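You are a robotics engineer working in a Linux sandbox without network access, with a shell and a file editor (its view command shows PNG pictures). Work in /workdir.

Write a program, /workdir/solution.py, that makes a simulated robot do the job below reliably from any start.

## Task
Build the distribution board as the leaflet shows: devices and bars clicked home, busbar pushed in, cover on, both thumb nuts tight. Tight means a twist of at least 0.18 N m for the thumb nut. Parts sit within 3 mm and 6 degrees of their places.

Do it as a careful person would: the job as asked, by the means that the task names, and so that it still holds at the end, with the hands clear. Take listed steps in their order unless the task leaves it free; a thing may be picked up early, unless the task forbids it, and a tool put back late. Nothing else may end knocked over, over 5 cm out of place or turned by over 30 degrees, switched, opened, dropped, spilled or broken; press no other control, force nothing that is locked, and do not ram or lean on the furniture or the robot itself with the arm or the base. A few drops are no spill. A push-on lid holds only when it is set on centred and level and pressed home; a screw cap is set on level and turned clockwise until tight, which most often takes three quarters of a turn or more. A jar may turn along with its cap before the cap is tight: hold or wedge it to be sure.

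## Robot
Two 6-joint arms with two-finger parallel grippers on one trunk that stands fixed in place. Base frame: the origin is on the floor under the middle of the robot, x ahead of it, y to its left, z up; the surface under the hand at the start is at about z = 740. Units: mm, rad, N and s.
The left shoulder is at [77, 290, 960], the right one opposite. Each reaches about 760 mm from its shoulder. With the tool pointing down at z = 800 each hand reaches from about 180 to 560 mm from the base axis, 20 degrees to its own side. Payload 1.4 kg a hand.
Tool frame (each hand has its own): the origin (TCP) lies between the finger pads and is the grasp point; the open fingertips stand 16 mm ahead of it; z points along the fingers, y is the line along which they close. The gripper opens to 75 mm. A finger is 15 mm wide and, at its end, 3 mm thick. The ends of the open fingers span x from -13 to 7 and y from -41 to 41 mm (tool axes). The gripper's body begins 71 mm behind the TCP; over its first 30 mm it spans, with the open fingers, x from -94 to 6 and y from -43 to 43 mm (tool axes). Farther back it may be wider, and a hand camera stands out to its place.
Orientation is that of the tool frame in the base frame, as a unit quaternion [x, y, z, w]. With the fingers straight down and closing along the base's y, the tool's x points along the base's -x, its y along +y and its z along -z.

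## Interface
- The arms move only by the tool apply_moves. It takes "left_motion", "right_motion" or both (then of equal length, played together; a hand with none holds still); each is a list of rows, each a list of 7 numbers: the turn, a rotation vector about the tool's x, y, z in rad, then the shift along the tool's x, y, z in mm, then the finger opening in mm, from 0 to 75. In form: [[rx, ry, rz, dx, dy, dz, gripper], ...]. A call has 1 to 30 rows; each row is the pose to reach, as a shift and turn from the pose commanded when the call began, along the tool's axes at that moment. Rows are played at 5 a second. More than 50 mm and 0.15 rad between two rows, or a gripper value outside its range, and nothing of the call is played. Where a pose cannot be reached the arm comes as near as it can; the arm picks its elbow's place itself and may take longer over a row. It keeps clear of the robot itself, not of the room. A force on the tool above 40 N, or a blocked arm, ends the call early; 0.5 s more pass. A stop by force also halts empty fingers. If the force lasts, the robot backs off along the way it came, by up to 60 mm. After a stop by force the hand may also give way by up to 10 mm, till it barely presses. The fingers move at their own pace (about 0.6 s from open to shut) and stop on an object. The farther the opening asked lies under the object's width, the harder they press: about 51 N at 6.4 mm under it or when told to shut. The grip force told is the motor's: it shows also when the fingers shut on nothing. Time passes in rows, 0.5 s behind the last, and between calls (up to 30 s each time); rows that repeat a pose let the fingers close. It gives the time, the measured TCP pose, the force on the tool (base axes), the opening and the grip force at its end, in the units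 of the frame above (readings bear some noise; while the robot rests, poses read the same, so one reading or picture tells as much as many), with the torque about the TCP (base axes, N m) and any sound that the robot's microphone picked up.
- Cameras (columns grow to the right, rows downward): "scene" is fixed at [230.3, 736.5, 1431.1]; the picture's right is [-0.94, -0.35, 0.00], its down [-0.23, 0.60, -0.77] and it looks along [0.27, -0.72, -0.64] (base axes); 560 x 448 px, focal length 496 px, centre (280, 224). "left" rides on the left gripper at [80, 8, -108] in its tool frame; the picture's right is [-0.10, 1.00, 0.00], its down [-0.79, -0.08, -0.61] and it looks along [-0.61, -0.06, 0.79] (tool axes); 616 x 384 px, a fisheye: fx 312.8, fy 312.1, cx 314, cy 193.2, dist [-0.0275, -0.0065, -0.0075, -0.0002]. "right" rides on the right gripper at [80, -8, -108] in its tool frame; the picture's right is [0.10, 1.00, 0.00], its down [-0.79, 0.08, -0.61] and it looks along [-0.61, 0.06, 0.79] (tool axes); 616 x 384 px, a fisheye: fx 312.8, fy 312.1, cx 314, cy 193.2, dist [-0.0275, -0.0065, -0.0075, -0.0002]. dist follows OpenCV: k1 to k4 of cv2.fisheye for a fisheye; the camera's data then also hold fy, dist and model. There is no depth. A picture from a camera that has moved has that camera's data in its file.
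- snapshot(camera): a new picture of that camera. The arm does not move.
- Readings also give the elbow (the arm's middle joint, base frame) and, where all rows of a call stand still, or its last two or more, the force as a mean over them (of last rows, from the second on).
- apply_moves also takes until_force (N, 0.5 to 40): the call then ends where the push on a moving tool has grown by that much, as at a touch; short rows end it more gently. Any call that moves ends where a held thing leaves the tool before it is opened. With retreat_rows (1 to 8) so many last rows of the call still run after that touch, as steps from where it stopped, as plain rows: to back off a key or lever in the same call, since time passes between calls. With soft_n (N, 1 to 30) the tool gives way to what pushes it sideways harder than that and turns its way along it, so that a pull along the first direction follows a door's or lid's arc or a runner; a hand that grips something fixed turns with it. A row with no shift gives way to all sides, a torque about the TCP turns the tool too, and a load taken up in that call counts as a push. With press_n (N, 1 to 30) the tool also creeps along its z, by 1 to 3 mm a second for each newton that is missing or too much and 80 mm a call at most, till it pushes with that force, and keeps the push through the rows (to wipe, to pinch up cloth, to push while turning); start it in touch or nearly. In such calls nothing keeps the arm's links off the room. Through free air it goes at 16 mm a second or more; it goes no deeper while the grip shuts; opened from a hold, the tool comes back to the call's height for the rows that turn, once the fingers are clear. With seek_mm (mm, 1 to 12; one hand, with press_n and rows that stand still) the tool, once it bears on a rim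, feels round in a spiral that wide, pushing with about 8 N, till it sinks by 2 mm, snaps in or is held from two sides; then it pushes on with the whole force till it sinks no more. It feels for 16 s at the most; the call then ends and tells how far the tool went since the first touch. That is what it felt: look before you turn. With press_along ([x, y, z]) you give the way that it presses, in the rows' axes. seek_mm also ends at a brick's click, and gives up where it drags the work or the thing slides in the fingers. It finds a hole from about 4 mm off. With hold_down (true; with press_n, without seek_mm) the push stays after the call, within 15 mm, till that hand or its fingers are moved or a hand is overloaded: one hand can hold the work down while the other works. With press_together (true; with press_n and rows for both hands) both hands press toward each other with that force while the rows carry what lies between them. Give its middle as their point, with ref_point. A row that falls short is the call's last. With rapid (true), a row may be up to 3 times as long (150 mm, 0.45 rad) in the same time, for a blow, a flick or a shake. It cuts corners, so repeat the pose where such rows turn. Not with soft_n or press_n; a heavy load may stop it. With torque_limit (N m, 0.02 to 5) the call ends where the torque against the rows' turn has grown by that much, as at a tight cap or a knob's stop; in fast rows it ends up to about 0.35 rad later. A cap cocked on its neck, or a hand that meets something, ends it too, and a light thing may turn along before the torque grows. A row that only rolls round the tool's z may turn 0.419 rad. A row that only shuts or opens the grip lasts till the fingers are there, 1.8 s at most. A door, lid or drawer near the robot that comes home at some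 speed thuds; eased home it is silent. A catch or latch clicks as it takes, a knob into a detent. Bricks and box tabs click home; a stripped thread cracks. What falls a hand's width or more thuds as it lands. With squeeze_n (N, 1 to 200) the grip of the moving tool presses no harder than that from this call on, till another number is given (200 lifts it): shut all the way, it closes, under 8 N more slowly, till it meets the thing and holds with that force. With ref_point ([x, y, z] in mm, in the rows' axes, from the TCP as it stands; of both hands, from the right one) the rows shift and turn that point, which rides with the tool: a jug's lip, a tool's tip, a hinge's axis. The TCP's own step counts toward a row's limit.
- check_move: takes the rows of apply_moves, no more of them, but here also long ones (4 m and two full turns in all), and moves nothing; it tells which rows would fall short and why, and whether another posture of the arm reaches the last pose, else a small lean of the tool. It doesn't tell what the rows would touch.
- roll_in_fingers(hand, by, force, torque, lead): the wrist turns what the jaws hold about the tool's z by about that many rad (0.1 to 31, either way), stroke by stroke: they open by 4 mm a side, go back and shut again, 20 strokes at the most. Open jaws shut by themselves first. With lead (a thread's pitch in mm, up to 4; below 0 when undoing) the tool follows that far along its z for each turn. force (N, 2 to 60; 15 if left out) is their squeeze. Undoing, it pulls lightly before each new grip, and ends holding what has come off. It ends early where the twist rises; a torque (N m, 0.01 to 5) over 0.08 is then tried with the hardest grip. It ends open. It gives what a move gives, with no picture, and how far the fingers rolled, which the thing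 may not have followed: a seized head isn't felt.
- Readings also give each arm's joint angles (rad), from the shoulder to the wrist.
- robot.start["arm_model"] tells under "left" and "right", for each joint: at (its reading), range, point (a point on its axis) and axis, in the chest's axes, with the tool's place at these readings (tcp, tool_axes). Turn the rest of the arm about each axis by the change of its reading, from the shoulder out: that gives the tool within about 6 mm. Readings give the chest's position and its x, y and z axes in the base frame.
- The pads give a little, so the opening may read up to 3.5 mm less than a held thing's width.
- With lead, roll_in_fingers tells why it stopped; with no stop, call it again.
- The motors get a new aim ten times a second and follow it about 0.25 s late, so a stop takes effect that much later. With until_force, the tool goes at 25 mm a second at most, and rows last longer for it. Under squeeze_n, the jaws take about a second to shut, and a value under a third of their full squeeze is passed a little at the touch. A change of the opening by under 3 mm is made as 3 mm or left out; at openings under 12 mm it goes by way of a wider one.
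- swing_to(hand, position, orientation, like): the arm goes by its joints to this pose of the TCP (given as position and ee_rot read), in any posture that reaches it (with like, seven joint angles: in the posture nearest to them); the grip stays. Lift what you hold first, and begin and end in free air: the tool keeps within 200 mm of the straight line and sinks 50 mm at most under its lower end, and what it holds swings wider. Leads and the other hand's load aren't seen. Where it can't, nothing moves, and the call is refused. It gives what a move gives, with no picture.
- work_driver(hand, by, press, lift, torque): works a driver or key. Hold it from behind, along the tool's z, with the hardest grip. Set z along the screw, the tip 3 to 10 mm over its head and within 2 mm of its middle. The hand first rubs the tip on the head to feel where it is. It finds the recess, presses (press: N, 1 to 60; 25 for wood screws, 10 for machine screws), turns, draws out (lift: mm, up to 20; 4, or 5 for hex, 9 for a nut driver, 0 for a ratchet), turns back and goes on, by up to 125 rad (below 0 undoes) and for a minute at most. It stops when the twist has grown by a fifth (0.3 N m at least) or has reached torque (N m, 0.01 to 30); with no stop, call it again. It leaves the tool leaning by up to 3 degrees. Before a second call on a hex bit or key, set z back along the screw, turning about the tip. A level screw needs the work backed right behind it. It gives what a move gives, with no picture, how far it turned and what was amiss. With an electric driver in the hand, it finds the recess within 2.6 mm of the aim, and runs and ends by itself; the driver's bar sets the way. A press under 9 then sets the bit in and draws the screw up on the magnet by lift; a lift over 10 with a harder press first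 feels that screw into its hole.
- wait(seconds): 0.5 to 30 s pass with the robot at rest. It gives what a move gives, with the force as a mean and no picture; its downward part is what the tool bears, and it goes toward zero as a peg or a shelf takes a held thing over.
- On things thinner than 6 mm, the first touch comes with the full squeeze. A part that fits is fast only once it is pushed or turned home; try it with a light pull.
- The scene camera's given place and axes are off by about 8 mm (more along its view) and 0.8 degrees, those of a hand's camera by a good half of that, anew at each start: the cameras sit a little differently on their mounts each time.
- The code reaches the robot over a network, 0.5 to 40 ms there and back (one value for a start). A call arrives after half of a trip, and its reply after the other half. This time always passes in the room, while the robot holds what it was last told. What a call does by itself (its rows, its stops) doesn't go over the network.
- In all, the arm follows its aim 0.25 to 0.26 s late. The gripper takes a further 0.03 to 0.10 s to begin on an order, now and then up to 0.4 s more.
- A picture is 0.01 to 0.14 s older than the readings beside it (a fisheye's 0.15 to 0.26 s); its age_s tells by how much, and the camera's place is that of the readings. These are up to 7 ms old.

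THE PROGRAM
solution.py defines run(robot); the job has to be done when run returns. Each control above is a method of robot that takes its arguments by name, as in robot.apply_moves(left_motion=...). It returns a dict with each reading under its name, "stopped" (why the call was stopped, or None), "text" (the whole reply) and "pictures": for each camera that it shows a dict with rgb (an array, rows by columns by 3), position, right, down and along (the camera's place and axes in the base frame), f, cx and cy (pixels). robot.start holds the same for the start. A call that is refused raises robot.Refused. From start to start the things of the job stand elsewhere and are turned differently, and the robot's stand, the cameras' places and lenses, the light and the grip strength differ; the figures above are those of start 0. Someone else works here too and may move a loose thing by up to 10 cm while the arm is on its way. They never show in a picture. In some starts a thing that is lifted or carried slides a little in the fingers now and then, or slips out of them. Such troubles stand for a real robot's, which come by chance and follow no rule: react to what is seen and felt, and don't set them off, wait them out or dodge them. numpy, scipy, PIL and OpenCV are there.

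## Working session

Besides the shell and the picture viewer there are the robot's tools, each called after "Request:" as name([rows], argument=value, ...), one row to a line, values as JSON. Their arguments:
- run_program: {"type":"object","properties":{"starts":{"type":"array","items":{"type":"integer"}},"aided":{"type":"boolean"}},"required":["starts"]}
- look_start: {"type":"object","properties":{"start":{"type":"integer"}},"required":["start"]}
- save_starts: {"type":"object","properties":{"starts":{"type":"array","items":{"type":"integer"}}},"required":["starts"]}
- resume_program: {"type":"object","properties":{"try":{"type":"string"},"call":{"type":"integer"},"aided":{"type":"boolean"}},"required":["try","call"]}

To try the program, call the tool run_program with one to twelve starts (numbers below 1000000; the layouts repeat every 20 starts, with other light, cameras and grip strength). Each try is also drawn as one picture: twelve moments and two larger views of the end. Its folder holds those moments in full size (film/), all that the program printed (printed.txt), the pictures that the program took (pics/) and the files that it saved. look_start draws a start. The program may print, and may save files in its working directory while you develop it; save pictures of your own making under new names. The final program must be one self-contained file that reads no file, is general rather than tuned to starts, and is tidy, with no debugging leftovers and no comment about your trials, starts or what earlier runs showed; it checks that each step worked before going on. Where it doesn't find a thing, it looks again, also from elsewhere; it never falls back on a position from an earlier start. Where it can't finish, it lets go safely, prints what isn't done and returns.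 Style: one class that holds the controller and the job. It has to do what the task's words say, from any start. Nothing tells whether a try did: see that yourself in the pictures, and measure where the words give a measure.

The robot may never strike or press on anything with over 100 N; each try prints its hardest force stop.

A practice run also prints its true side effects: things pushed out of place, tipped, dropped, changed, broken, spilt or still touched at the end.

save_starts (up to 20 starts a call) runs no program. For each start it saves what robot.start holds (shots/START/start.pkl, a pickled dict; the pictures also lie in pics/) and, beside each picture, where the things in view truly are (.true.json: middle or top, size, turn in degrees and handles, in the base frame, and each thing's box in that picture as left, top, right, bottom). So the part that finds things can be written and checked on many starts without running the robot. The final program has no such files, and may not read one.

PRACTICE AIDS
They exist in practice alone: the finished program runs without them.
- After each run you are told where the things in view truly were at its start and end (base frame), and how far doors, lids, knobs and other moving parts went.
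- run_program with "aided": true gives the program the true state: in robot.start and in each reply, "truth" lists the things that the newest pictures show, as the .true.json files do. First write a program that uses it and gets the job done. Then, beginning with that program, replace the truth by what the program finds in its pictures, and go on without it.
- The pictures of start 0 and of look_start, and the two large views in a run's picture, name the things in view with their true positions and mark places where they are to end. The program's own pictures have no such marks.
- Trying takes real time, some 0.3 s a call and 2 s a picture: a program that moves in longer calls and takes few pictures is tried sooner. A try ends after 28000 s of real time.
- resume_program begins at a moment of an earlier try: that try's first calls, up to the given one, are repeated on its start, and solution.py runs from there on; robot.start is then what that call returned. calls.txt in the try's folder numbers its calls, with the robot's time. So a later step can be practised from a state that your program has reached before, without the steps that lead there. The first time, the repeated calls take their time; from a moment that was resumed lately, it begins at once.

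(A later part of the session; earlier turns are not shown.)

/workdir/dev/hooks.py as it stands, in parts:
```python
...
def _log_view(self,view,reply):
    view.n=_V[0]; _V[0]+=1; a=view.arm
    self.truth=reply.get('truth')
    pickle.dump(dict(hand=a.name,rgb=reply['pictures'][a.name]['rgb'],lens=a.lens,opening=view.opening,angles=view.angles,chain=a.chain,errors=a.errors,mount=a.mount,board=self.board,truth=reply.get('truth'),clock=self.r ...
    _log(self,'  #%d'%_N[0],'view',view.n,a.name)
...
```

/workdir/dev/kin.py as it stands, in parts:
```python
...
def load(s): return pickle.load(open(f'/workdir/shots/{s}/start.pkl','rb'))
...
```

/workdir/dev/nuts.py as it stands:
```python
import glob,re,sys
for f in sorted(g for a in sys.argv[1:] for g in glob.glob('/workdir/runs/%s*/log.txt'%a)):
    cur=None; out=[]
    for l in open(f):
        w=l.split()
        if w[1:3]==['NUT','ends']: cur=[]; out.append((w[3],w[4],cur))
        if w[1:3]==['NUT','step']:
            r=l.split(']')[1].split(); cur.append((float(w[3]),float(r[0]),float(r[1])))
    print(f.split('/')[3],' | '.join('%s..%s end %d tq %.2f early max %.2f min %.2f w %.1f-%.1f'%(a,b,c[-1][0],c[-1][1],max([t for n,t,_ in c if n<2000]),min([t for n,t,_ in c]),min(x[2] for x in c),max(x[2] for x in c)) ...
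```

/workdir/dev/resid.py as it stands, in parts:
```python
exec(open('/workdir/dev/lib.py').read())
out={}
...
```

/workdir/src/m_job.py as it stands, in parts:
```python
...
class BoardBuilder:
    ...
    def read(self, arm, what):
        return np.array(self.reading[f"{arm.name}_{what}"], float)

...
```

Request:
run_program(starts=[300,301,302,303,304,305,306,307,308,309,310,311])

```text
start 300: the program ran to its end; ended at 1728 s after 1314 calls; force stops 0; side effects: none; picture: runs/039_start300/film.png
truly, at the start (base frame, mm): comb busbar middle [634.0, -9.0, 747.0], turned -99.0 degrees; board cover middle [593.0, -426.0, 751.0], turned 4.0 degrees; main switch middle [457.0, 382.0, 758.0], turned 11.0 degrees; earth leakage breaker middle [328.0, -39.0, 758.0], turned 179.0 degrees; circuit breaker middle [635.0, 300.0, 777.0], turned -114.0 degrees; circuit breaker middle [533.0, 124.0, 777.0], turned -89.0 degrees; circuit breaker middle [350.0, 192.0, 777.0], turned -97.0 degrees; circuit breaker middle [389.0, 286.0, 777.0], turned -90.0 degrees; circuit breaker middle [349.0, 122.0, 777.0], turned -84.0 degrees; circuit breaker middle [495.0, 176.0, 777.0], turned -61.0 degrees; arrester socket middle [341.0, -409.0, 749.0], turned 178.0 degrees; end stop middle [242.0, -192.0, 745.0], turned -166.0 degrees; arrester cartridge middle [332.0, -146.0, 747.0], turned -19.0 degrees; neutral bar middle [546.0, -283.0, 747.0], turned -140.0 degrees; earth bar middle [624.0, 142.0, 747.0], turned 73.0 degrees; thumb nut middle [386.0, -252.0, 746.0], turned -71.0 degrees
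truly, at the end (base frame, mm): comb busbar middle [448.0, -92.0, 776.0], turned -90.0 degrees; board cover middle [495.0, -81.0, 809.0], turned -90.0 degrees; main switch middle [495.0, 6.0, 788.0], turned -90.0 degrees; earth leakage breaker middle [495.0, -30.0, 788.0], turned -90.0 degrees; circuit breaker middle [495.0, -57.0, 788.0], turned -90.0 degrees; circuit breaker middle [495.0, -75.0, 788.0], turned -90.0 degrees; circuit breaker middle [495.0, -93.0, 788.0], turned -90.0 degrees; circuit breaker middle [495.0, -111.0, 788.0], turned -90.0 degrees; circuit breaker middle [495.0, -129.0, 788.0], turned -90.0 degrees; circuit breaker middle [495.0, -147.0, 788.0], turned -90.0 degrees; arrester socket middle [495.0, -165.0, 782.0], turned -90.0 degrees; arrester cartridge middle [495.0, -165.0, 813.0], turned -90.0 degrees; thumb nut middle [495.0, 52.0, 807.0], turned 117.0 degrees; thumb nut middle [495.0, -212.0, 807.0], turned -65.0 degrees

start 301: the program ran to its end; ended at 1507 s after 1146 calls; force stops 0; side effects: none; picture: runs/039_start301/film.png
truly, at the start (base frame, mm): comb busbar middle [292.0, -39.0, 747.0], turned 146.0 degrees; board cover middle [523.0, -412.0, 751.0], turned -160.0 degrees; main switch middle [685.0, 322.0, 758.0], turned -112.0 degrees; earth leakage breaker middle [591.0, 214.0, 777.0], turned -97.0 degrees; circuit breaker middle [552.0, 361.0, 777.0], turned -67.0 degrees; circuit breaker middle [639.0, 74.0, 777.0], turned -110.0 degrees; circuit breaker middle [477.0, 216.0, 777.0], turned -115.0 degrees; circuit breaker middle [340.0, 339.0, 777.0], turned -77.0 degrees; circuit breaker middle [448.0, 305.0, 777.0], turned -68.0 degrees; circuit breaker middle [552.0, 282.0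, 777.0], turned -91.0 degrees; arrester socket middle [331.0, 94.0, 749.0], turned 105.0 degrees; end stop middle [590.0, -231.0, 745.0], turned -13.0 degrees; arrester cartridge middle [259.0, -182.0, 747.0], turned 148.0 degrees; neutral bar middle [613.0, -71.0, 747.0], turned -101.0 degrees; earth bar middle [399.0, 212.0, 747.0], turned -84.0 degrees; thumb nut middle [331.0, -239.0, 746.0], turned -105.0 degrees
truly, at the end (base frame, mm): comb busbar middle [447.0, -44.0, 776.0], turned -90.0 degrees; board cover middle [495.0, -31.0, 809.0], turned -90.0 degrees; main switch middle [495.0, 56.0, 788.0], turned -90.0 degrees; earth leakage breaker middle [495.0, 20.0, 788.0], turned -90.0 degrees; circuit breaker middle [495.0, -7.0, 788.0], turned -90.0 degrees; circuit breaker middle [495.0, -61.0, 788.0], turned -90.0 degrees; circuit breaker middle [495.0, -97.0, 788.0], turned -90.0 degrees; circuit breaker middle [495.0, -25.0, 788.0], turned -90.0 degrees; circuit breaker middle [495.0, -79.0, 788.0], turned -90.0 degrees; circuit breaker middle [495.0, -43.0, 788.0], turned -90.0 degrees; arrester socket middle [495.0, -115.0, 782.0], turned -91.0 degrees; arrester cartridge middle [495.0, -115.0, 813.0], turned -90.0 degrees; thumb nut middle [495.0, 102.0, 807.0], turned -90.0 degrees; thumb nut middle [495.0, -162.0, 807.0], turned 153.0 degrees

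start 302: the program ran to its end; ended at 1780 s after 1307 calls; force stops 0; side effects: none; picture: runs/039_start302/film.png
truly, at the start (base frame, mm): comb busbar middle [640.0, -85.0, 747.0], turned -75.0 degrees; board cover middle [512.0, -382.0, 751.0], turned -176.0 degrees; main switch middle [432.0, 163.0, 758.0], turned 87.0 degrees; earth leakage breaker middle [655.0, 171.0, 758.0], turned -87.0 degrees; circuit breaker middle [454.0, 374.0, 777.0], turned -75.0 degrees; circuit breaker middle [561.0, 171.0, 777.0], turned -100.0 degrees; circuit breaker middle [476.0, 236.0, 777.0], turned -91.0 degrees; circuit breaker middle [408.0, 320.0, 777.0], turned -89.0 degrees; circuit breaker middle [448.0, 277.0, 777.0], turned -82.0 degrees; circuit breaker middle [542.0, 289.0, 777.0], turned -120.0 degrees; arrester socket middle [303.0, -28.0, 749.0], turned 45.0 degrees; end stop middle [390.0, -43.0, 745.0], turned 179.0 degrees; arrester cartridge middle [523.0, -269.0, 747.0], turned 41.0 degrees; neutral bar middle [705.0, -264.0, 747.0], turned -26.0 degrees; earth bar middle [226.0, 147.0, 747.0], turned -132.0 degrees; thumb nut middle [625.0, -195.0, 746.0], turned 43.0 degrees
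truly, at the end (base frame, mm): comb busbar middle [447.0, -44.0, 776.0], turned -89.0 degrees; board cover middle [495.0, -31.0, 809.0], turned -90.0 degrees; main switch middle [495.0, 56.0, 788.0], turned -90.0 degrees; earth leakage breaker middle [495.0, 20.0, 788.0], turned -90.0 degrees; circuit breaker middle [495.0, -7.0, 788.0], turned -90.0 degrees; circuit breaker middle [495.0, -25.0, 788.0], turned -90.0 degrees; circuit breaker middle [495.0, -97.0, 788.0], turned -90.0 degrees; circuit breaker middle [495.0, -61.0, 788.0], turned -90.0 degrees; circuit breaker middle [495.0, -79.0, 788.0], turned -90.0 degrees; circuit breaker middle [495.0, -43.0, 788.0], turned -90.0 degrees; arrester socket middle [495.0, -115.0, 782.0], turned -90.0 degrees; end stop middle [495.0, -129.0, 768.0], turned -90.0 degrees; arrester cartridge middle [495.0, -116.0, 813.0], turned -90.0 degrees; thumb nut middle [495.0, -162.0, 807.0], turned -3.0 degrees; thumb nut middle [495.0, 102.0, 807.0], turned 153.0 degrees

start 303: the program ran to its end; ended at 1781 s after 1305 calls; force stops 0; side effects: none; picture: runs/039_start303/film.png
truly, at the start (base frame, mm): comb busbar middle [643.0, -132.0, 747.0], turned -90.0 degrees; board cover middle [622.0, -460.0, 751.0], turned 173.0 degrees; main switch middle [341.0, 158.0, 758.0], turned -116.0 degrees; earth leakage breaker middle [460.0, 121.0, 758.0], turned 157.0 degrees; circuit breaker middle [553.0, 290.0, 777.0], turned -70.0 degrees; circuit breaker middle [638.0, 31.0, 777.0], turned -95.0 degrees; circuit breaker middle [487.0, 188.0, 777.0], turned -85.0 degrees; circuit breaker middle [420.0, 325.0, 777.0], turned -81.0 degrees; circuit breaker middle [408.0, 251.0, 777.0],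 turned -117.0 degrees; circuit breaker middle [596.0, 200.0, 777.0], turned -94.0 degrees; arrester socket middle [310.0, -96.0, 749.0], turned 161.0 degrees; end stop middle [598.0, -286.0, 745.0], turned -133.0 degrees; arrester cartridge middle [339.0, -305.0, 747.0], turned 86.0 degrees; neutral bar middle [488.0, -293.0, 747.0], turned -174.0 degrees; earth bar middle [643.0, 133.0, 747.0], turned 147.0 degrees; thumb nut middle [359.0, -226.0, 746.0], turned -79.0 degrees
truly, at the end (base frame, mm): comb busbar middle [446.0, -92.0, 776.0], turned -90.0 degrees; board cover middle [495.0, -81.0, 809.0], turned -90.0 degrees; main switch middle [495.0, 6.0, 788.0], turned -90.0 degrees; earth leakage breaker middle [495.0, -30.0, 788.0], turned -90.0 degrees; circuit breaker middle [495.0, -57.0, 788.0], turned -90.0 degrees; circuit breaker middle [495.0, -111.0, 788.0], turned -90.0 degrees; circuit breaker middle [495.0, -93.0, 788.0], turned -90.0 degrees; circuit breaker middle [495.0, -75.0, 788.0], turned -90.0 degrees; circuit breaker middle [495.0, -129.0, 788.0], turned -89.0 degrees; circuit breaker middle [495.0, -147.0, 788.0], turned -90.0 degrees; arrester socket middle [495.0, -165.0, 782.0], turned -90.0 degrees; end stop middle [495.0, -179.0, 768.0], turned -90.0 degrees; arrester cartridge middle [495.0, -165.0, 813.0], turned -91.0 degrees; thumb nut middle [495.0, -212.0, 807.0], turned -177.0 degrees; thumb nut middle [495.0, 52.0, 807.0], turned -91.0 degrees; folded orange t-shirt middle [-33.0, 639.0, 769.0], turned 1.0 degrees

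start 304: the program ran to its end; ended at 1930 s after 1442 calls; force stops 0; side effects: none; picture: runs/039_start304/film.png
truly, at the start (base frame, mm): comb busbar middle [616.0, -75.0, 747.0], turned 90.0 degrees; board cover middle [474.0, -458.0, 751.0], turned 18.0 degrees; main switch middle [298.0, 58.0, 758.0], turned -174.0 degrees; earth leakage breaker middle [639.0, 382.0, 758.0], turned 172.0 degrees; circuit breaker middle [598.0, 172.0, 777.0], turned -89.0 degrees; circuit breaker middle [601.0, 120.0, 777.0], turned -71.0 degrees; circuit breaker middle [476.0, 187.0, 777.0], turned -100.0 degrees; circuit breaker middle [351.0, 262.0, 777.0], turned -82.0 degrees; circuit breaker middle [330.0, 217.0, 777.0], turned -89.0 degrees; circuit breaker middle [497.0, 124.0, 777.0], turned -124.0 degrees; arrester socket middle [261.0, -148.0, 749.0], turned -134.0 degrees; end stop middle [343.0, -139.0, 745.0], turned 11.0 degrees; arrester cartridge middle [520.0, -292.0, 747.0], turned 100.0 degrees; neutral bar middle [645.0, -289.0, 747.0], turned 164.0 degrees; earth bar middle [616.0, 225.0, 747.0], turned 171.0 degrees; thumb nut middle [560.0, -243.0, 746.0], turned 14.0 degrees
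truly, at the end (base frame, mm): comb busbar middle [447.0, -91.0, 776.0], turned -90.0 degrees; board cover middle [494.0, -81.0, 809.0], turned -90.0 degrees; main switch middle [495.0, 6.0, 788.0], turned -90.0 degrees; earth leakage breaker middle [495.0, -30.0, 788.0], turned -90.0 degrees; circuit breaker middle [495.0, -57.0, 788.0], turned -90.0 degrees; circuit breaker middle [495.0, -111.0, 788.0], turned -90.0 degrees; circuit breaker middle [495.0, -147.0, 788.0], turned -90.0 degrees; circuit breaker middle [495.0, -75.0, 788.0], turned -90.0 degrees; circuit breaker middle [495.0, -129.0, 788.0], turned -90.0 degrees; circuit breaker middle [495.0, -93.0, 788.0], turned -90.0 degrees; arrester socket middle [495.0, -165.0, 782.0], turned -90.0 degrees; arrester cartridge middle [495.0, -165.0, 813.0], turned -90.0 degrees; thumb nut middle [495.0, 52.0, 807.0], turned -95.0 degrees; thumb nut middle [495.0, -212.0, 807.0], turned 117.0 degrees

start 305: the program ran to its end; ended at 1794 s after 1334 calls; force stops 0; side effects: none; picture: runs/039_start305/film.png
truly, at the start (base frame, mm): comb busbar middle [330.0, -195.0, 747.0], turned -178.0 degrees; board cover middle [550.0, -487.0, 751.0], turned -169.0 degrees; main switch middle [263.0, 238.0, 758.0], turned -148.0 degrees; earth leakage breaker middle [334.0, 378.0, 758.0], turned 95.0 degrees; circuit breaker middle [541.0, 323.0, 777.0], turned -67.0 degrees; circuit breaker middle [496.0, 123.0, 777.0], turned -105.0 degrees; circuit breaker middle [376.0, 164.0, 777.0], turned -58.0 degrees; circuit breaker middle [518.0, 191.0, 777.0], turned -84.0 degrees; circuit breaker middle [437.0, 237.0, 777.0], turned -105.0 degrees; circuit breaker middle [621.0,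 207.0, 777.0], turned -88.0 degrees; arrester socket middle [716.0, -308.0, 749.0], turned 174.0 degrees; end stop middle [313.0, -378.0, 745.0], turned -116.0 degrees; arrester cartridge middle [321.0, -85.0, 747.0], turned 64.0 degrees; neutral bar middle [633.0, 107.0, 747.0], turned 93.0 degrees; earth bar middle [627.0, 283.0, 747.0], turned 86.0 degrees; thumb nut middle [633.0, -180.0, 746.0], turned -66.0 degrees
truly, at the end (base frame, mm): comb busbar middle [448.0, -94.0, 776.0], turned -90.0 degrees; board cover middle [495.0, -81.0, 809.0], turned -90.0 degrees; main switch middle [495.0, 6.0, 788.0], turned -91.0 degrees; earth leakage breaker middle [495.0, -30.0, 788.0], turned -90.0 degrees; circuit breaker middle [495.0, -57.0, 788.0], turned -90.0 degrees; circuit breaker middle [495.0, -111.0, 788.0], turned -90.0 degrees; circuit breaker middle [495.0, -93.0, 788.0], turned -90.0 degrees; circuit breaker middle [495.0, -75.0, 788.0], turned -90.0 degrees; circuit breaker middle [495.0, -129.0, 788.0], turned -90.0 degrees; circuit breaker middle [495.0, -147.0, 788.0], turned -90.0 degrees; arrester socket middle [495.0, -165.0, 782.0], turned -90.0 degrees; arrester cartridge middle [495.0, -165.0, 814.0], turned -90.0 degrees; thumb nut middle [495.0, -212.0, 807.0], turned -114.0 degrees; thumb nut middle [495.0, 52.0, 807.0], turned -6.0 degrees; folded orange t-shirt middle [-33.0, 639.0, 769.0], turned 1.0 degrees

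start 306: the program ran to its end; ended at 2022 s after 1536 calls; force stops 0; side effects: none; picture: runs/039_start306/film.png
truly, at the start (base frame, mm): comb busbar middle [624.0, -80.0, 747.0], turned 86.0 degrees; board cover middle [632.0, -418.0, 751.0], turned -12.0 degrees; main switch middle [506.0, 442.0, 758.0], turned 59.0 degrees; earth leakage breaker middle [666.0, 278.0, 758.0], turned -36.0 degrees; circuit breaker middle [454.0, 365.0, 777.0], turned -92.0 degrees; circuit breaker middle [556.0, 160.0, 777.0], turned -114.0 degrees; circuit breaker middle [353.0, 220.0, 777.0], turned -68.0 degrees; circuit breaker middle [531.0, 325.0, 777.0], turned -83.0 degrees; circuit breaker middle [369.0, 269.0, 777.0], turned -94.0 degrees; circuit breaker middle [479.0, 266.0, 777.0], turned -102.0 degrees; arrester socket middle [319.0, 30.0, 749.0], turned 96.0 degrees; end stop middle [325.0, -217.0, 745.0], turned -167.0 degrees; arrester cartridge middle [353.0, -115.0, 747.0], turned -177.0 degrees; neutral bar middle [608.0, -245.0, 747.0], turned -1.0 degrees; earth bar middle [470.0, 190.0, 747.0], turned 48.0 degrees; thumb nut middle [686.0, -286.0, 746.0], turned -170.0 degrees
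truly, at the end (base frame, mm): comb busbar middle [447.0, -43.0, 776.0], turned 90.0 degrees; board cover middle [495.0, -29.0, 809.0], turned -91.0 degrees; main switch middle [495.0, 56.0, 788.0], turned -90.0 degrees; earth leakage breaker middle [495.0, 20.0, 788.0], turned -90.0 degrees; circuit breaker middle [495.0, -7.0, 788.0], turned -90.0 degrees; circuit breaker middle [495.0, -61.0, 788.0], turned -90.0 degrees; circuit breaker middle [495.0, -97.0, 788.0], turned -90.0 degrees; circuit breaker middle [495.0, -25.0, 788.0], turned -90.0 degrees; circuit breaker middle [495.0, -79.0, 788.0], turned -90.0 degrees; circuit breaker middle [495.0, -43.0, 788.0], turned -90.0 degrees; arrester socket middle [495.0, -115.0, 782.0], turned -90.0 degrees; arrester cartridge middle [495.0, -115.0, 813.0], turned -90.0 degrees; thumb nut middle [495.0, -162.0, 807.0], turned 110.0 degrees; thumb nut middle [495.0, 102.0, 807.0], turned 22.0 degrees; folded orange t-shirt middle [-33.0, 689.0, 769.0], turned 1.0 degrees

start 307: the program ran to its end; ended at 1803 s after 1337 calls; force stops 0; side effects: none; picture: runs/039_start307/film.png
truly, at the start (base frame, mm): comb busbar middle [635.0, 103.0, 747.0], turned 99.0 degrees; board cover middle [632.0, -332.0, 751.0], turned 34.0 degrees; main switch middle [334.0, 1.0, 758.0], turned 176.0 degrees; earth leakage breaker middle [444.0, 489.0, 758.0], turned -161.0 degrees; circuit breaker middle [580.0, 406.0, 777.0], turned -108.0 degrees; circuit breaker middle [466.0, 236.0, 777.0], turned -87.0 degrees; circuit breaker middle [570.0, 256.0, 777.0], turned -65.0 degrees; circuit breaker middle [352.0, 306.0, 777.0], turned -68.0 degrees; circuit breaker middle [335.0, 242.0, 777.0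], turned -94.0 degrees; circuit breaker middle [442.0, 324.0, 777.0], turned -127.0 degrees; arrester socket middle [336.0, -170.0, 749.0], turned 120.0 degrees; end stop middle [329.0, -89.0, 745.0], turned 21.0 degrees; arrester cartridge middle [338.0, -281.0, 747.0], turned 64.0 degrees; neutral bar middle [649.0, -145.0, 747.0], turned -29.0 degrees; earth bar middle [328.0, 111.0, 747.0], turned 14.0 degrees; thumb nut middle [498.0, -158.0, 746.0], turned -129.0 degrees
truly, at the end (base frame, mm): comb busbar middle [448.0, 7.0, 776.0], turned -90.0 degrees; board cover middle [496.0, 19.0, 809.0], turned -90.0 degrees; main switch middle [495.0, 106.0, 788.0], turned -90.0 degrees; earth leakage breaker middle [495.0, 70.0, 788.0], turned -90.0 degrees; circuit breaker middle [495.0, 43.0, 788.0], turned -90.0 degrees; circuit breaker middle [495.0, -11.0, 788.0], turned -90.0 degrees; circuit breaker middle [495.0, 7.0, 788.0], turned -90.0 degrees; circuit breaker middle [495.0, 25.0, 788.0], turned -90.0 degrees; circuit breaker middle [495.0, -29.0, 788.0], turned -90.0 degrees; circuit breaker middle [495.0, -47.0, 788.0], turned -89.0 degrees; arrester socket middle [495.0, -65.0, 782.0], turned -90.0 degrees; end stop middle [495.0, -79.0, 768.0], turned -90.0 degrees; arrester cartridge middle [495.0, -65.0, 814.0], turned -90.0 degrees; thumb nut middle [495.0, 152.0, 807.0], turned 61.0 degrees; thumb nut middle [495.0, -112.0, 807.0], turned -62.0 degrees

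start 308: the program ran to its end; ended at 1612 s after 1210 calls; force stops 0; side effects: none; picture: runs/039_start308/film.png
truly, at the start (base frame, mm): comb busbar middle [626.0, -170.0, 747.0], turned -97.0 degrees; board cover middle [585.0, -379.0, 751.0], turned -4.0 degrees; main switch middle [432.0, 438.0, 758.0], turned 68.0 degrees; earth leakage breaker middle [249.0, 282.0, 758.0], turned -107.0 degrees; circuit breaker middle [572.0, 354.0, 777.0], turned -116.0 degrees; circuit breaker middle [538.0, 154.0, 777.0], turned -87.0 degrees; circuit breaker middle [431.0, 169.0, 777.0], turned -92.0 degrees; circuit breaker middle [467.0, 351.0, 777.0], turned -81.0 degrees; circuit breaker middle [452.0, 262.0, 777.0], turned -90.0 degrees; circuit breaker middle [529.0, 215.0, 777.0], turned -90.0 degrees; arrester socket middle [242.0, -88.0, 749.0], turned -113.0 degrees; end stop middle [330.0, 74.0, 745.0], turned -8.0 degrees; arrester cartridge middle [308.0, 1.0, 747.0], turned 136.0 degrees; neutral bar middle [470.0, -214.0, 747.0], turned 18.0 degrees; earth bar middle [621.0, -2.0, 747.0], turned -89.0 degrees; thumb nut middle [386.0, -254.0, 746.0], turned 36.0 degrees
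truly, at the end (base frame, mm): comb busbar middle [448.0, -42.0, 776.0], turned -90.0 degrees; board cover middle [495.0, -31.0, 809.0], turned -90.0 degrees; main switch middle [495.0, 56.0, 788.0], turned -90.0 degrees; earth leakage breaker middle [495.0, 20.0, 788.0], turned -90.0 degrees; circuit breaker middle [495.0, -7.0, 788.0], turned -90.0 degrees; circuit breaker middle [495.0, -25.0, 788.0], turned -90.0 degrees; circuit breaker middle [495.0, -97.0, 788.0], turned -90.0 degrees; circuit breaker middle [495.0, -61.0, 788.0], turned -90.0 degrees; circuit breaker middle [495.0, -79.0, 788.0], turned -90.0 degrees; circuit breaker middle [495.0, -43.0, 788.0], turned -90.0 degrees; arrester socket middle [495.0, -115.0, 782.0], turned -90.0 degrees; arrester cartridge middle [495.0, -115.0, 813.0], turned -90.0 degrees; thumb nut middle [495.0, 102.0, 807.0], turned 177.0 degrees; thumb nut middle [495.0, -162.0, 807.0], turned -169.0 degrees; folded orange t-shirt middle [-33.0, 689.0, 769.0], turned 1.0 degrees

start 309: the program ran to its end; ended at 1853 s after 1364 calls; force stops 0; side effects: none; picture: runs/039_start309/film.png
truly, at the start (base frame, mm): comb busbar middle [625.0, -40.0, 747.0], turned 96.0 degrees; board cover middle [506.0, -412.0, 751.0], turned 8.0 degrees; main switch middle [361.0, 163.0, 777.0], turned -81.0 degrees; earth leakage breaker middle [575.0, 216.0, 777.0], turned -85.0 degrees; circuit breaker middle [568.0, 328.0, 777.0], turned -82.0 degrees; circuit breaker middle [568.0, 165.0, 777.0], turned -84.0 degrees; circuit breaker middle [407.0, 215.0, 777.0], turned -84.0 degrees; circuit breaker middle [451.0, 376.0, 777.0], turned -63.0 degrees; circuit breaker middle [384.0, 314.0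, 777.0], turned -81.0 degrees; circuit breaker middle [532.0, 281.0, 777.0], turned -95.0 degrees; arrester socket middle [324.0, 37.0, 749.0], turned 24.0 degrees; end stop middle [554.0, -232.0, 745.0], turned -98.0 degrees; arrester cartridge middle [737.0, -283.0, 747.0], turned 35.0 degrees; neutral bar middle [511.0, -294.0, 747.0], turned -172.0 degrees; earth bar middle [652.0, 310.0, 747.0], turned 13.0 degrees; thumb nut middle [315.0, -131.0, 746.0], turned -113.0 degrees
truly, at the end (base frame, mm): comb busbar middle [447.0, -43.0, 776.0], turned -90.0 degrees; board cover middle [495.0, -29.0, 809.0], turned -91.0 degrees; main switch middle [495.0, 56.0, 788.0], turned -90.0 degrees; earth leakage breaker middle [495.0, 20.0, 788.0], turned -90.0 degrees; circuit breaker middle [495.0, -7.0, 788.0], turned -90.0 degrees; circuit breaker middle [495.0, -25.0, 788.0], turned -90.0 degrees; circuit breaker middle [495.0, -97.0, 788.0], turned -90.0 degrees; circuit breaker middle [495.0, -61.0, 788.0], turned -90.0 degrees; circuit breaker middle [495.0, -79.0, 788.0], turned -90.0 degrees; circuit breaker middle [495.0, -43.0, 788.0], turned -90.0 degrees; arrester socket middle [495.0, -115.0, 782.0], turned -90.0 degrees; end stop middle [495.0, -129.0, 768.0], turned -90.0 degrees; arrester cartridge middle [495.0, -115.0, 813.0], turned -90.0 degrees; thumb nut middle [495.0, 102.0, 807.0], turned -57.0 degrees; thumb nut middle [495.0, -162.0, 807.0], turned -82.0 degrees

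start 310: the program ran to its end; ended at 1872 s after 1422 calls; force stops 0; side effects: none; picture: runs/039_start310/film.png
truly, at the start (base frame, mm): comb busbar middle [625.0, -110.0, 747.0], turned 80.0 degrees; board cover middle [555.0, -367.0, 751.0], turned 0.0 degrees; main switch middle [562.0, 438.0, 758.0], turned -178.0 degrees; earth leakage breaker middle [587.0, 221.0, 777.0], turned -87.0 degrees; circuit breaker middle [581.0, 325.0, 777.0], turned -110.0 degrees; circuit breaker middle [590.0, 150.0, 777.0], turned -97.0 degrees; circuit breaker middle [405.0, 197.0, 777.0], turned -76.0 degrees; circuit breaker middle [419.0, 376.0, 777.0], turned -115.0 degrees; circuit breaker middle [462.0, 320.0, 777.0], turned -92.0 degrees; circuit breaker middle [459.0, 271.0, 777.0], turned -82.0 degrees; arrester socket middle [332.0, -153.0, 749.0], turned -123.0 degrees; end stop middle [422.0, -463.0, 745.0], turned -165.0 degrees; arrester cartridge middle [523.0, -254.0, 747.0], turned 58.0 degrees; neutral bar middle [342.0, -329.0, 747.0], turned -68.0 degrees; earth bar middle [320.0, 73.0, 747.0], turned -139.0 degrees; thumb nut middle [349.0, -11.0, 746.0], turned 53.0 degrees
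truly, at the end (base frame, mm): comb busbar middle [448.0, -45.0, 776.0], turned -90.0 degrees; board cover middle [495.0, -31.0, 809.0], turned -90.0 degrees; main switch middle [495.0, 56.0, 788.0], turned -90.0 degrees; earth leakage breaker middle [495.0, 20.0, 788.0], turned -90.0 degrees; circuit breaker middle [495.0, -7.0, 788.0], turned -90.0 degrees; circuit breaker middle [495.0, -61.0, 788.0], turned -90.0 degrees; circuit breaker middle [495.0, -97.0, 788.0], turned -90.0 degrees; circuit breaker middle [495.0, -25.0, 788.0], turned -90.0 degrees; circuit breaker middle [495.0, -79.0, 788.0], turned -90.0 degrees; circuit breaker middle [495.0, -43.0, 788.0], turned -90.0 degrees; arrester socket middle [495.0, -115.0, 782.0], turned -90.0 degrees; arrester cartridge middle [495.0, -115.0, 813.0], turned -90.0 degrees; thumb nut middle [495.0, 102.0, 807.0], turned 25.0 degrees; thumb nut middle [495.0, -162.0, 807.0], turned -123.0 degrees; folded orange t-shirt middle [-33.0, 689.0, 769.0], turned 1.0 degrees

start 311: the program ran to its end; ended at 1808 s after 1318 calls; force stops 0; side effects: none; picture: runs/039_start311/film.png
truly, at the start (base frame, mm): comb busbar middle [661.0, -84.0, 747.0], turned 91.0 degrees; board cover middle [656.0, -487.0, 751.0], turned 0.0 degrees; main switch middle [533.0, 364.0, 758.0], turned 118.0 degrees; earth leakage breaker middle [709.0, 340.0, 758.0], turned -179.0 degrees; circuit breaker middle [627.0, 269.0, 777.0], turned -92.0 degrees; circuit breaker middle [604.0, 161.0, 777.0], turned -82.0 degrees; circuit breaker middle [480.0, 153.0, 777.0], turned -99.0 degrees; circuit breaker middle [369.0, 209.0, 777.0], turned -91.0 degrees; circuit breaker middle [473.0, 219.0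, 777.0], turned -93.0 degrees; circuit breaker middle [529.0, 278.0, 777.0], turned -104.0 degrees; arrester socket middle [418.0, -82.0, 749.0], turned -168.0 degrees; end stop middle [385.0, 62.0, 745.0], turned 62.0 degrees; arrester cartridge middle [456.0, -323.0, 747.0], turned 5.0 degrees; neutral bar middle [629.0, -267.0, 747.0], turned -156.0 degrees; earth bar middle [292.0, 120.0, 747.0], turned -91.0 degrees; thumb nut middle [347.0, -200.0, 746.0], turned 179.0 degrees
truly, at the end (base frame, mm): comb busbar middle [498.0, -92.0, 776.0], turned -90.0 degrees; board cover middle [546.0, -81.0, 809.0], turned -90.0 degrees; main switch middle [545.0, 6.0, 788.0], turned -90.0 degrees; earth leakage breaker middle [545.0, -30.0, 788.0], turned -90.0 degrees; circuit breaker middle [545.0, -57.0, 788.0], turned -90.0 degrees; circuit breaker middle [545.0, -111.0, 788.0], turned -90.0 degrees; circuit breaker middle [545.0, -93.0, 788.0], turned -90.0 degrees; circuit breaker middle [545.0, -75.0, 788.0], turned -90.0 degrees; circuit breaker middle [545.0, -129.0, 788.0], turned -90.0 degrees; circuit breaker middle [545.0, -147.0, 788.0], turned -90.0 degrees; arrester socket middle [545.0, -165.0, 782.0], turned -90.0 degrees; end stop middle [545.0, -179.0, 768.0], turned 90.0 degrees; arrester cartridge middle [545.0, -165.0, 813.0], turned -90.0 degrees; thumb nut middle [545.0, 52.0, 807.0], turned 154.0 degrees; thumb nut middle [545.0, -212.0, 807.0], turned 65.0 degrees
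```

```bash
cd /workdir; for r in runs/039*; do echo "${r:14}: $(grep -B4 'INSPECT busbar' $r/log.txt | grep -E 'INSPECT' | cut -d' ' -f4- | tr -s ' ' | tr '\n' ' ') $(awk '/PLAN busbar.* seat /{f=1} f&&/SHORT|PUSH/{printf "%s %s %s; ", $2,$3,$4} /PLAN cover/{f=0}' $r/log.txt | cut -c1-120)"; done; for r in runs/039*; do echo "${r:14}: lost $(grep -c LOST $r/log.txt) notin $(awk '/PLAN/{p=$3} /ENTERED False/{printf "%s ", p}' $r/log.txt) | replan $(grep -c REPLAN $r/log.txt) blocked $(grep -c BLOCKED $r/log.txt) wont $(grep -c WONT $r/log.txt) drag $(grep -c DRAG $r/log.txt) none $(grep -c NONE $r/log.txt) reach $(grep -c 'out of reach' $r/log.txt) noroute $(grep -c 'NO ROUTE' $r/log.txt) nuts $(grep -E 'NUT top' $r/log.txt | awk '{printf "%s/%s ", $4, $NF}')"; done; python dev/nuts.py 039 | cut -c10-
```

```text
300: 0.63 180.00 [-0.46 0.2 0.08 -0.39 -0.07 -0.3 ]  SHORT -2.59 3.40; PUSH 9 [-3.33; SHORT -1.25 1.97; 
301: 0.67 173.00 [ 1.2 0.46 -0.31 -0.59 0.08 0.34]  SHORT -4.00 2.36; PUSH 9 [-0.27; SHORT -2.51 1.16; 
302: 0.66 163.50 [ 1.11 -0.11 -0.39 -0.55 0.03 1.1 ]  SHORT -3.96 4.31; PUSH 9 [; SHORT -3.85 3.33; 
303: 0.62 123.00 [-1.31 1.01 -0.36 0.38 -0.04 0.02]  SHORT -3.61 3.01; PUSH 9 [-0.81; SHORT -2.59 2.51; 
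304: 0.60 114.50 [-1.58 0.73 -0.19 0.42 0.03 0.19]  SHORT -2.98 3.10; PUSH 9 [-2.71; SHORT -1.72 2.10; 
305: 0.57 137.50 [ 1.51 0.94 -0.36 0. -0.01 -0.36]  SHORT -4.47 2.64; PUSH 9 [-1.72; SHORT -3.32 1.25; 
306: 0.59 139.00 [-0.25 1.07 -0.26 0.69 -0.03 0.44]  SHORT -4.90 4.68; PUSH 9 [; SHORT -3.55 2.73; 
307: 0.52 116.50 [0.29 0.44 0.08 0.51 0.09 0.2 ]  SHORT -3.11 0.63; PUSH 9 [-0.01; SHORT -2.02 0.43; 
308: 0.57 133.00 [-0.84 0.59 -0.12 0.63 0.08 -0.05]  SHORT -4.06 2.18; PUSH 9 [; SHORT -2.97 1.56; 
309: 0.62 198.00 [ 0.07 -0.41 0.23 0.51 -0.06 -0.4 ]  SHORT -3.04 2.20; PUSH 9 [-0.71; SHORT -2.00 1.38; 
310: 0.59 129.00 [2.03 1. 0.08 0.41 0.03 0.16]  SHORT -4.42 2.23; PUSH 9 [-0.1; SHORT -3.05 2.21; 
311: 0.58 123.50 [-1.03 1.84 -0.19 0.46 0.02 0.6 ]  SHORT -3.26 2.10; PUSH 9 [-2.3; SHORT -2.14 1.28; 
300: lost 0 notin arrester  | replan 1 blocked 0 wont 0 drag 0 none 0 reach 0 noroute 1 nuts 12.37/12.36 12.56/12.41 
301: lost 0 notin  | replan 0 blocked 1 wont 0 drag 0 none 0 reach 0 noroute 0 nuts 14.30/14.22 13.01/12.84 
302: lost 0 notin  | replan 1 blocked 0 wont 0 drag 0 none 0 reach 0 noroute 2 nuts 12.97/12.95 12.37/12.13 
303: lost 1 notin  | replan 1 blocked 0 wont 0 drag 0 none 0 reach 0 noroute 0 nuts 13.43/13.27 13.80/13.68 
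304: lost 2 notin  | replan 0 blocked 0 wont 0 drag 1 none 0 reach 0 noroute 1 nuts 13.12/12.98 12.15/12.13 
305: lost 2 notin  | replan 1 blocked 0 wont 0 drag 0 none 0 reach 0 noroute 0 nuts 13.03/6.85 11.56/11.48 
306: lost 6 notin arrester  | replan 0 blocked 0 wont 0 drag 0 none 0 reach 0 noroute 0 nuts 12.27/11.96 13.15/12.84 
307: lost 2 notin earth arrester  | replan 0 blocked 0 wont 0 drag 0 none 0 reach 0 noroute 0 nuts 13.02/13.02 12.20/10.91 
308: lost 0 notin  | replan 0 blocked 0 wont 0 drag 0 none 0 reach 0 noroute 0 nuts 12.56/11.96 11.67/11.52 
309: lost 4 notin earth  | replan 0 blocked 0 wont 0 drag 0 none 0 reach 2 noroute 0 nuts 12.98/12.61 12.23/12.01 
310: lost 0 notin neutral neutral neutral neutral black black cover  | replan 1 blocked 0 wont 0 drag 0 none 0 reach 0 noroute 0 nuts 14.20/14.09 10.42/9.76 
311: lost 0 notin  | replan 1 blocked 0 wont 0 drag 1 none 0 reach 0 noroute 0 nuts 12.81/11.88 12.71/12.66 
300 70..-110 end 2221 tq 0.53 early max 0.09 min -0.01 w 22.9-24.1 | 60..-120 end 2192 tq 0.60 early max 0.12 min -0.04 w 22.9-24.4
301 90..-135 end 2234 tq 0.55 early max 0.10 min -0.01 w 23.0-24.8 | 55..-125 end 2200 tq 0.56 early max 0.14 min -0.02 w 23.0-23.4
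302 120..-105 end 2228 tq 0.53 early max 0.09 min -0.04 w 23.1-25.0 | 65..-115 end 2219 tq 0.66 early max 0.07 min -0.05 w 23.1-23.7
303 115..-110 end 2204 tq 0.52 early max 0.07 min -0.04 w 23.1-23.4 | 80..-100 end 2228 tq 0.57 early max 0.09 min -0.04 w 22.9-25.0
304 140..-85 end 2315 tq 0.57 early max 0.29 min 0.00 w 23.2-24.1 | 80..-100 end 2207 tq 0.53 early max 0.07 min -0.02 w 23.2-23.5
305 70..-110 end 2209 tq 0.63 early max 0.09 min -0.04 w 23.1-23.2 | 60..-120 end 2195 tq 0.53 early max 0.09 min -0.03 w 23.1-24.3
306 85..-140 end 2211 tq 0.55 early max 0.27 min 0.02 w 23.0-23.2 | 130..-50 end 2229 tq 0.71 early max 0.10 min -0.04 w 23.0-23.5
307 125..-100 end 2232 tq 0.53 early max 0.07 min -0.02 w 22.9-24.8 | 65..-115 end 2189 tq 0.59 early max 0.08 min -0.01 w 23.2-24.5
308 75..-105 end 2206 tq 0.68 early max 0.10 min -0.02 w 22.9-23.3 | 60..-120 end 2205 tq 0.54 early max 0.08 min -0.01 w 22.9-23.7
309 90..-135 end 2201 tq 0.57 early max 0.13 min 0.00 w 23.1-24.5 | 60..-120 end 2208 tq 0.54 early max 0.17 min -0.06 w 23.1-23.3
310 75..-105 end 2275 tq 0.95 early max 0.09 min -0.05 w 23.0-25.0 | 90..-90 end 2220 tq 0.65 early max 0.07 min -0.04 w 23.0-23.4
311 25..-65 end 2231 tq 0.66 early max 0.07 min -0.07 w 22.8-24.1 | 150..-75 end 2228 tq 0.56 early max 0.09 min -0.03 w 23.1-24.8
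```

```bash
cd /workdir; cat > tmp/b1.py <<'E'
import glob,pickle,re,sys,types
exec(open('/workdir/dev/lib.py').read())
for f in sorted(glob.glob('runs/0[123]*/log.txt')):
    L=open(f).read().split('\n'); idx=[i for i,l in enumerate(L) if 'INSPECT busbar' in l]
    if not idx: continue
    i=idx[-1]; n=next(int(L[j].split()[3]) for j in range(i,0,-1) if ' view ' in L[j]); out=[]
    for k in range(n,n+12):
        try: d=pickle.load(open(f.replace('log.txt','v%03d.pkl'%k),'rb'))
        except Exception: break
        if not d.get('truth'): continue
        t=[x for x in d['truth'] if x['name']=='comb busbar']; m=[x for x in d['truth'] if x['name']=='main switch']
        if t and m:
            s=str(np.round(np.array(t[0]['centre'])-m[0]['centre'],1))+' %s'%t[0].get('tilt')
            if s not in out: out.append(s)
    if out: print(f.split('/')[1],L[i].split('[')[1][:20],out)
E
python tmp/b1.py; python -c "
import json; d=json.load(open('/workdir/shots/3/pics/000_scene.true.json')); print([k for k in d]); print([t for t in d['things'] if 'busbar' in t['name']]); print({k:v for k,v in d.items() if k!='things'})" | cut -c1-1500; awk '/PLAN busbar.* seat /{f=1} /PLAN cover/{f=0} f' runs/039_start303/log.txt | tail -22 | sed -E 's/ +/ /g' | cut -c1-140
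```

```text
017_start0  1.78 -0.35  0.5  -0 ['[ -48. -101.  -12.] 0', '[ -47. -101.  -12.] 0', '[-71. -99.   0.] 0', '[ -62. -100.    0.] 1', '[ -58. -100.    1.] 1', '[-216.  -97.  -23.] 1', '[-218. -100.  -41.] 0']
018_start0  1.17  1.24 -0.31  0 ['[ -47. -100.  -12.] 0']
['time_s', 'things']
[{'name': 'comb busbar', 'centre': [643.0, -132.0, 747.0], 'size': [126.0, 40.0, 14.0], 'yaw': -90.0, 'tilt': 0, 'foot_top_z': [740.0, 754.0], 'box': [319, 203, 348, 243]}]
{'time_s': 0.0}
1180.3 servo [0.15 0.26 0.03] [ 0.17 0.11 -0.12]
1181.0 #939 r 1 rows [ 423. -101.1 773. ] err [-2.4 2.3 -0.3] F [-0.4 -0.4 -0.8] w 14.80 g 56.10 
1181.0 servo [ 0.24 0.58 -0.08] [-0.07 0.05 0.25]
1181.8 #940 r 1 rows [ 424.9 -102.4 772.8] err [-2.5 1.3 -0.5] F [-1. -0.1 1. ] w 14.80 g 55.80 
1181.8 servo [ 0.01 -0.84 -0.27] [-0.06 -0.07 0.2 ]
1182.5 #941 r 1 rows [ 429.9 -101.4 773. ] err [-2.4 1.6 -0.5] F [-1. -1.3 0.3] w 14.80 g 55.90 
1182.5 servo [ 0.02 -0.01 0.04] [ 0.08 -0.25 -0.01]
1183.5 #942 r 2 rows [ 434.4 -101. 775.1] err [-28. -3.5 -19.8] F [-5.6 -0.5 0.4] w 14.80 g 56.00 
1183.5 SHORT -3.61 3.01 False
1184.4 #943 r 2 rows [ 435.3 -100.5 775.5] err [-48.9 -6. -38.9] F [-9.7 -0.9 -1.1] w 14.80 g 56.10 
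1184.4 PUSH 9 [-0.81 4.52 3.48 0.9 0.28 -0.17]
1185.6 #944 r 3 rows [ 433.4 -101.4 774.8] err [-11.8 -0.8 -6.7] F [-1.4 0.5 0.8] w 14.80 g 56.00 
1185.6 SHORT -2.59 2.51 False
1185.6 ENTERED True False
1186.3 #945 r 1 rows [ 431.9 -100.8 774. ] err [-2.7 1.4 -1. ] F [ 0.6 -0.9 -0.4] w 14.80 g 56.20 
1187.5 #946 r 2 rows [ 432.9 -100.5 774.8] err [-1.7 1.7 -0.2] F [-0.3 -0.5 0.3] w 25.70 g 0.00 
1188.8 #947 r 4 rows [ 402.7 -101.4 804.8] err [-0.1 1.2 -1.6] F [ 0.9 0.8 -1.3] w 25.70 g 0.10 
1189.5 #948 r 1 rows [ 402.8 -101.6 804.6] err [-0. 1. -1.8] F [-0.2 0. -0.8] w 25.70 g 0.10 
1189.5 #949 view 127 right
1189.5 local board 0.49 860.50 [ 0.57 -0.14 0.15 0.17 -0.19 -0.23]
1189.5 INSPECT busbar 0.62 123.00 [-1.31 1.01 -0.36 0.38 -0.04 0.02]
1189.5 CHECKPOINT step 949
```

```bash
cd /workdir; for r in 310 300 306 307 309; do echo == $r; awk '/PLAN/{p=$3" "$4; w=$0; sub(/.* w /,"w ",w); sub(/ skew.*/,"",w); s=""} / grip /{s=$3" "$5" "$6" "$7" "$8" "$9" "$10; m=""} /servo/{m=$3" "$4" "$5" "$6} /SHORT/{s=s" | S "$3" "$4} /ENTERED False/{print $1,p,w,"grip",s,"last servo",m}' runs/039_start$r/log.txt | cut -c1-190; done
```

```text
== 310
329.5 neutral bar w 56.00 lean 30.00 30.00 grip 0.62 [ 1.28 0. 3.12 -0.04 0.34 | S 3.69 0.52 | S 4.02 0.59 last servo [-0.26 -2.1 5.13] [-0.07
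347.5 neutral bar w 56.00 lean 30.00 30.00 grip 0.62 [-0.07 0. 0.11 -0.02 -0.04 0.05] | S 3.58 1.20 | S 4.22 1.23 last servo [0.44 0.57 3.81] [
363.7 neutral bar w 56.00 lean 30.00 30.00 grip 0.63 [ 0.14 0.02 -0.23 0.06 -0.05 | S 3.47 1.13 | S 4.18 0.38 last servo [ 0.88 -0.51 3.22]
378.8 neutral bar w 56.00 lean 30.00 30.00 grip 0.54 [ 0.32 0.03 -0.43 -0.02 0.72 | S 4.18 0.47 | S 4.80 2.19 last servo [ 0.75 -0.91 2.82]
928.6 black breaker w 44.60 lean 40.00 40.00 grip 0.48 [-0.27 0.13 2.06 -0.06 4.32 -0. last servo [-4.12 4.11 -7.67] [
940.4 black breaker w 44.60 lean 40.00 40.00 grip 0.63 [ 1.97 -0.02 -3.26 -0.1 -6.36 last servo [-8.16 3.27 -6.53] [-2.02
1333.1 cover right w 46 lean 5.00 5.00 grip 0.42 [-0.84 -0.06 0.59 -0.01 -0.6 -0.08] last servo [ 1.92 0.78 11.4
== 300
1072.7 arrester cartridge w 34.00 lean 45.00 45.00 grip 0.61 [-0.1 -0.06 0.84 -0.14 0.67 0.16] | S 6.15 0.24 | S 7.13 0.65 last servo [0.46 0.46 7.25] [
== 306
1160.9 arrester socket w 44.00 lean 45.00 45.00 grip 0.48 [ 0.13 -0.12 0.35 0.16 -0.24 | S 3.96 1.95 | S 5.33 2.01 last servo [1.95 0.49 5.14] [
== 307
429.6 earth bar w 56.00 lean 20.00 20.00 grip 0.49 [-1.84 -0.05 2.51 -0.01 -4.87 0.05] | S 3.32 1.42 | S 4.38 1.39 last servo [ 1.62 -0.25 4.26]
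1128.2 arrester cartridge w 34.00 lean 45.00 45.00 grip 0.65 [-0.34 0.02 0.8 -0.08 0.19 0.12] | S 5.78 0.43 | S 7.50 0.75 last servo [-0.09 0.25 4.32] [-0.17
== 309
461.5 earth bar w 14.00 lean 15.00 15.00 grip 0.63 [ 0.25 0.04 1.82 -0.21 1.14 | S 2.61 1.63 | S 3.71 0.95 last servo [ 0.46 -1.36 3.23]
```

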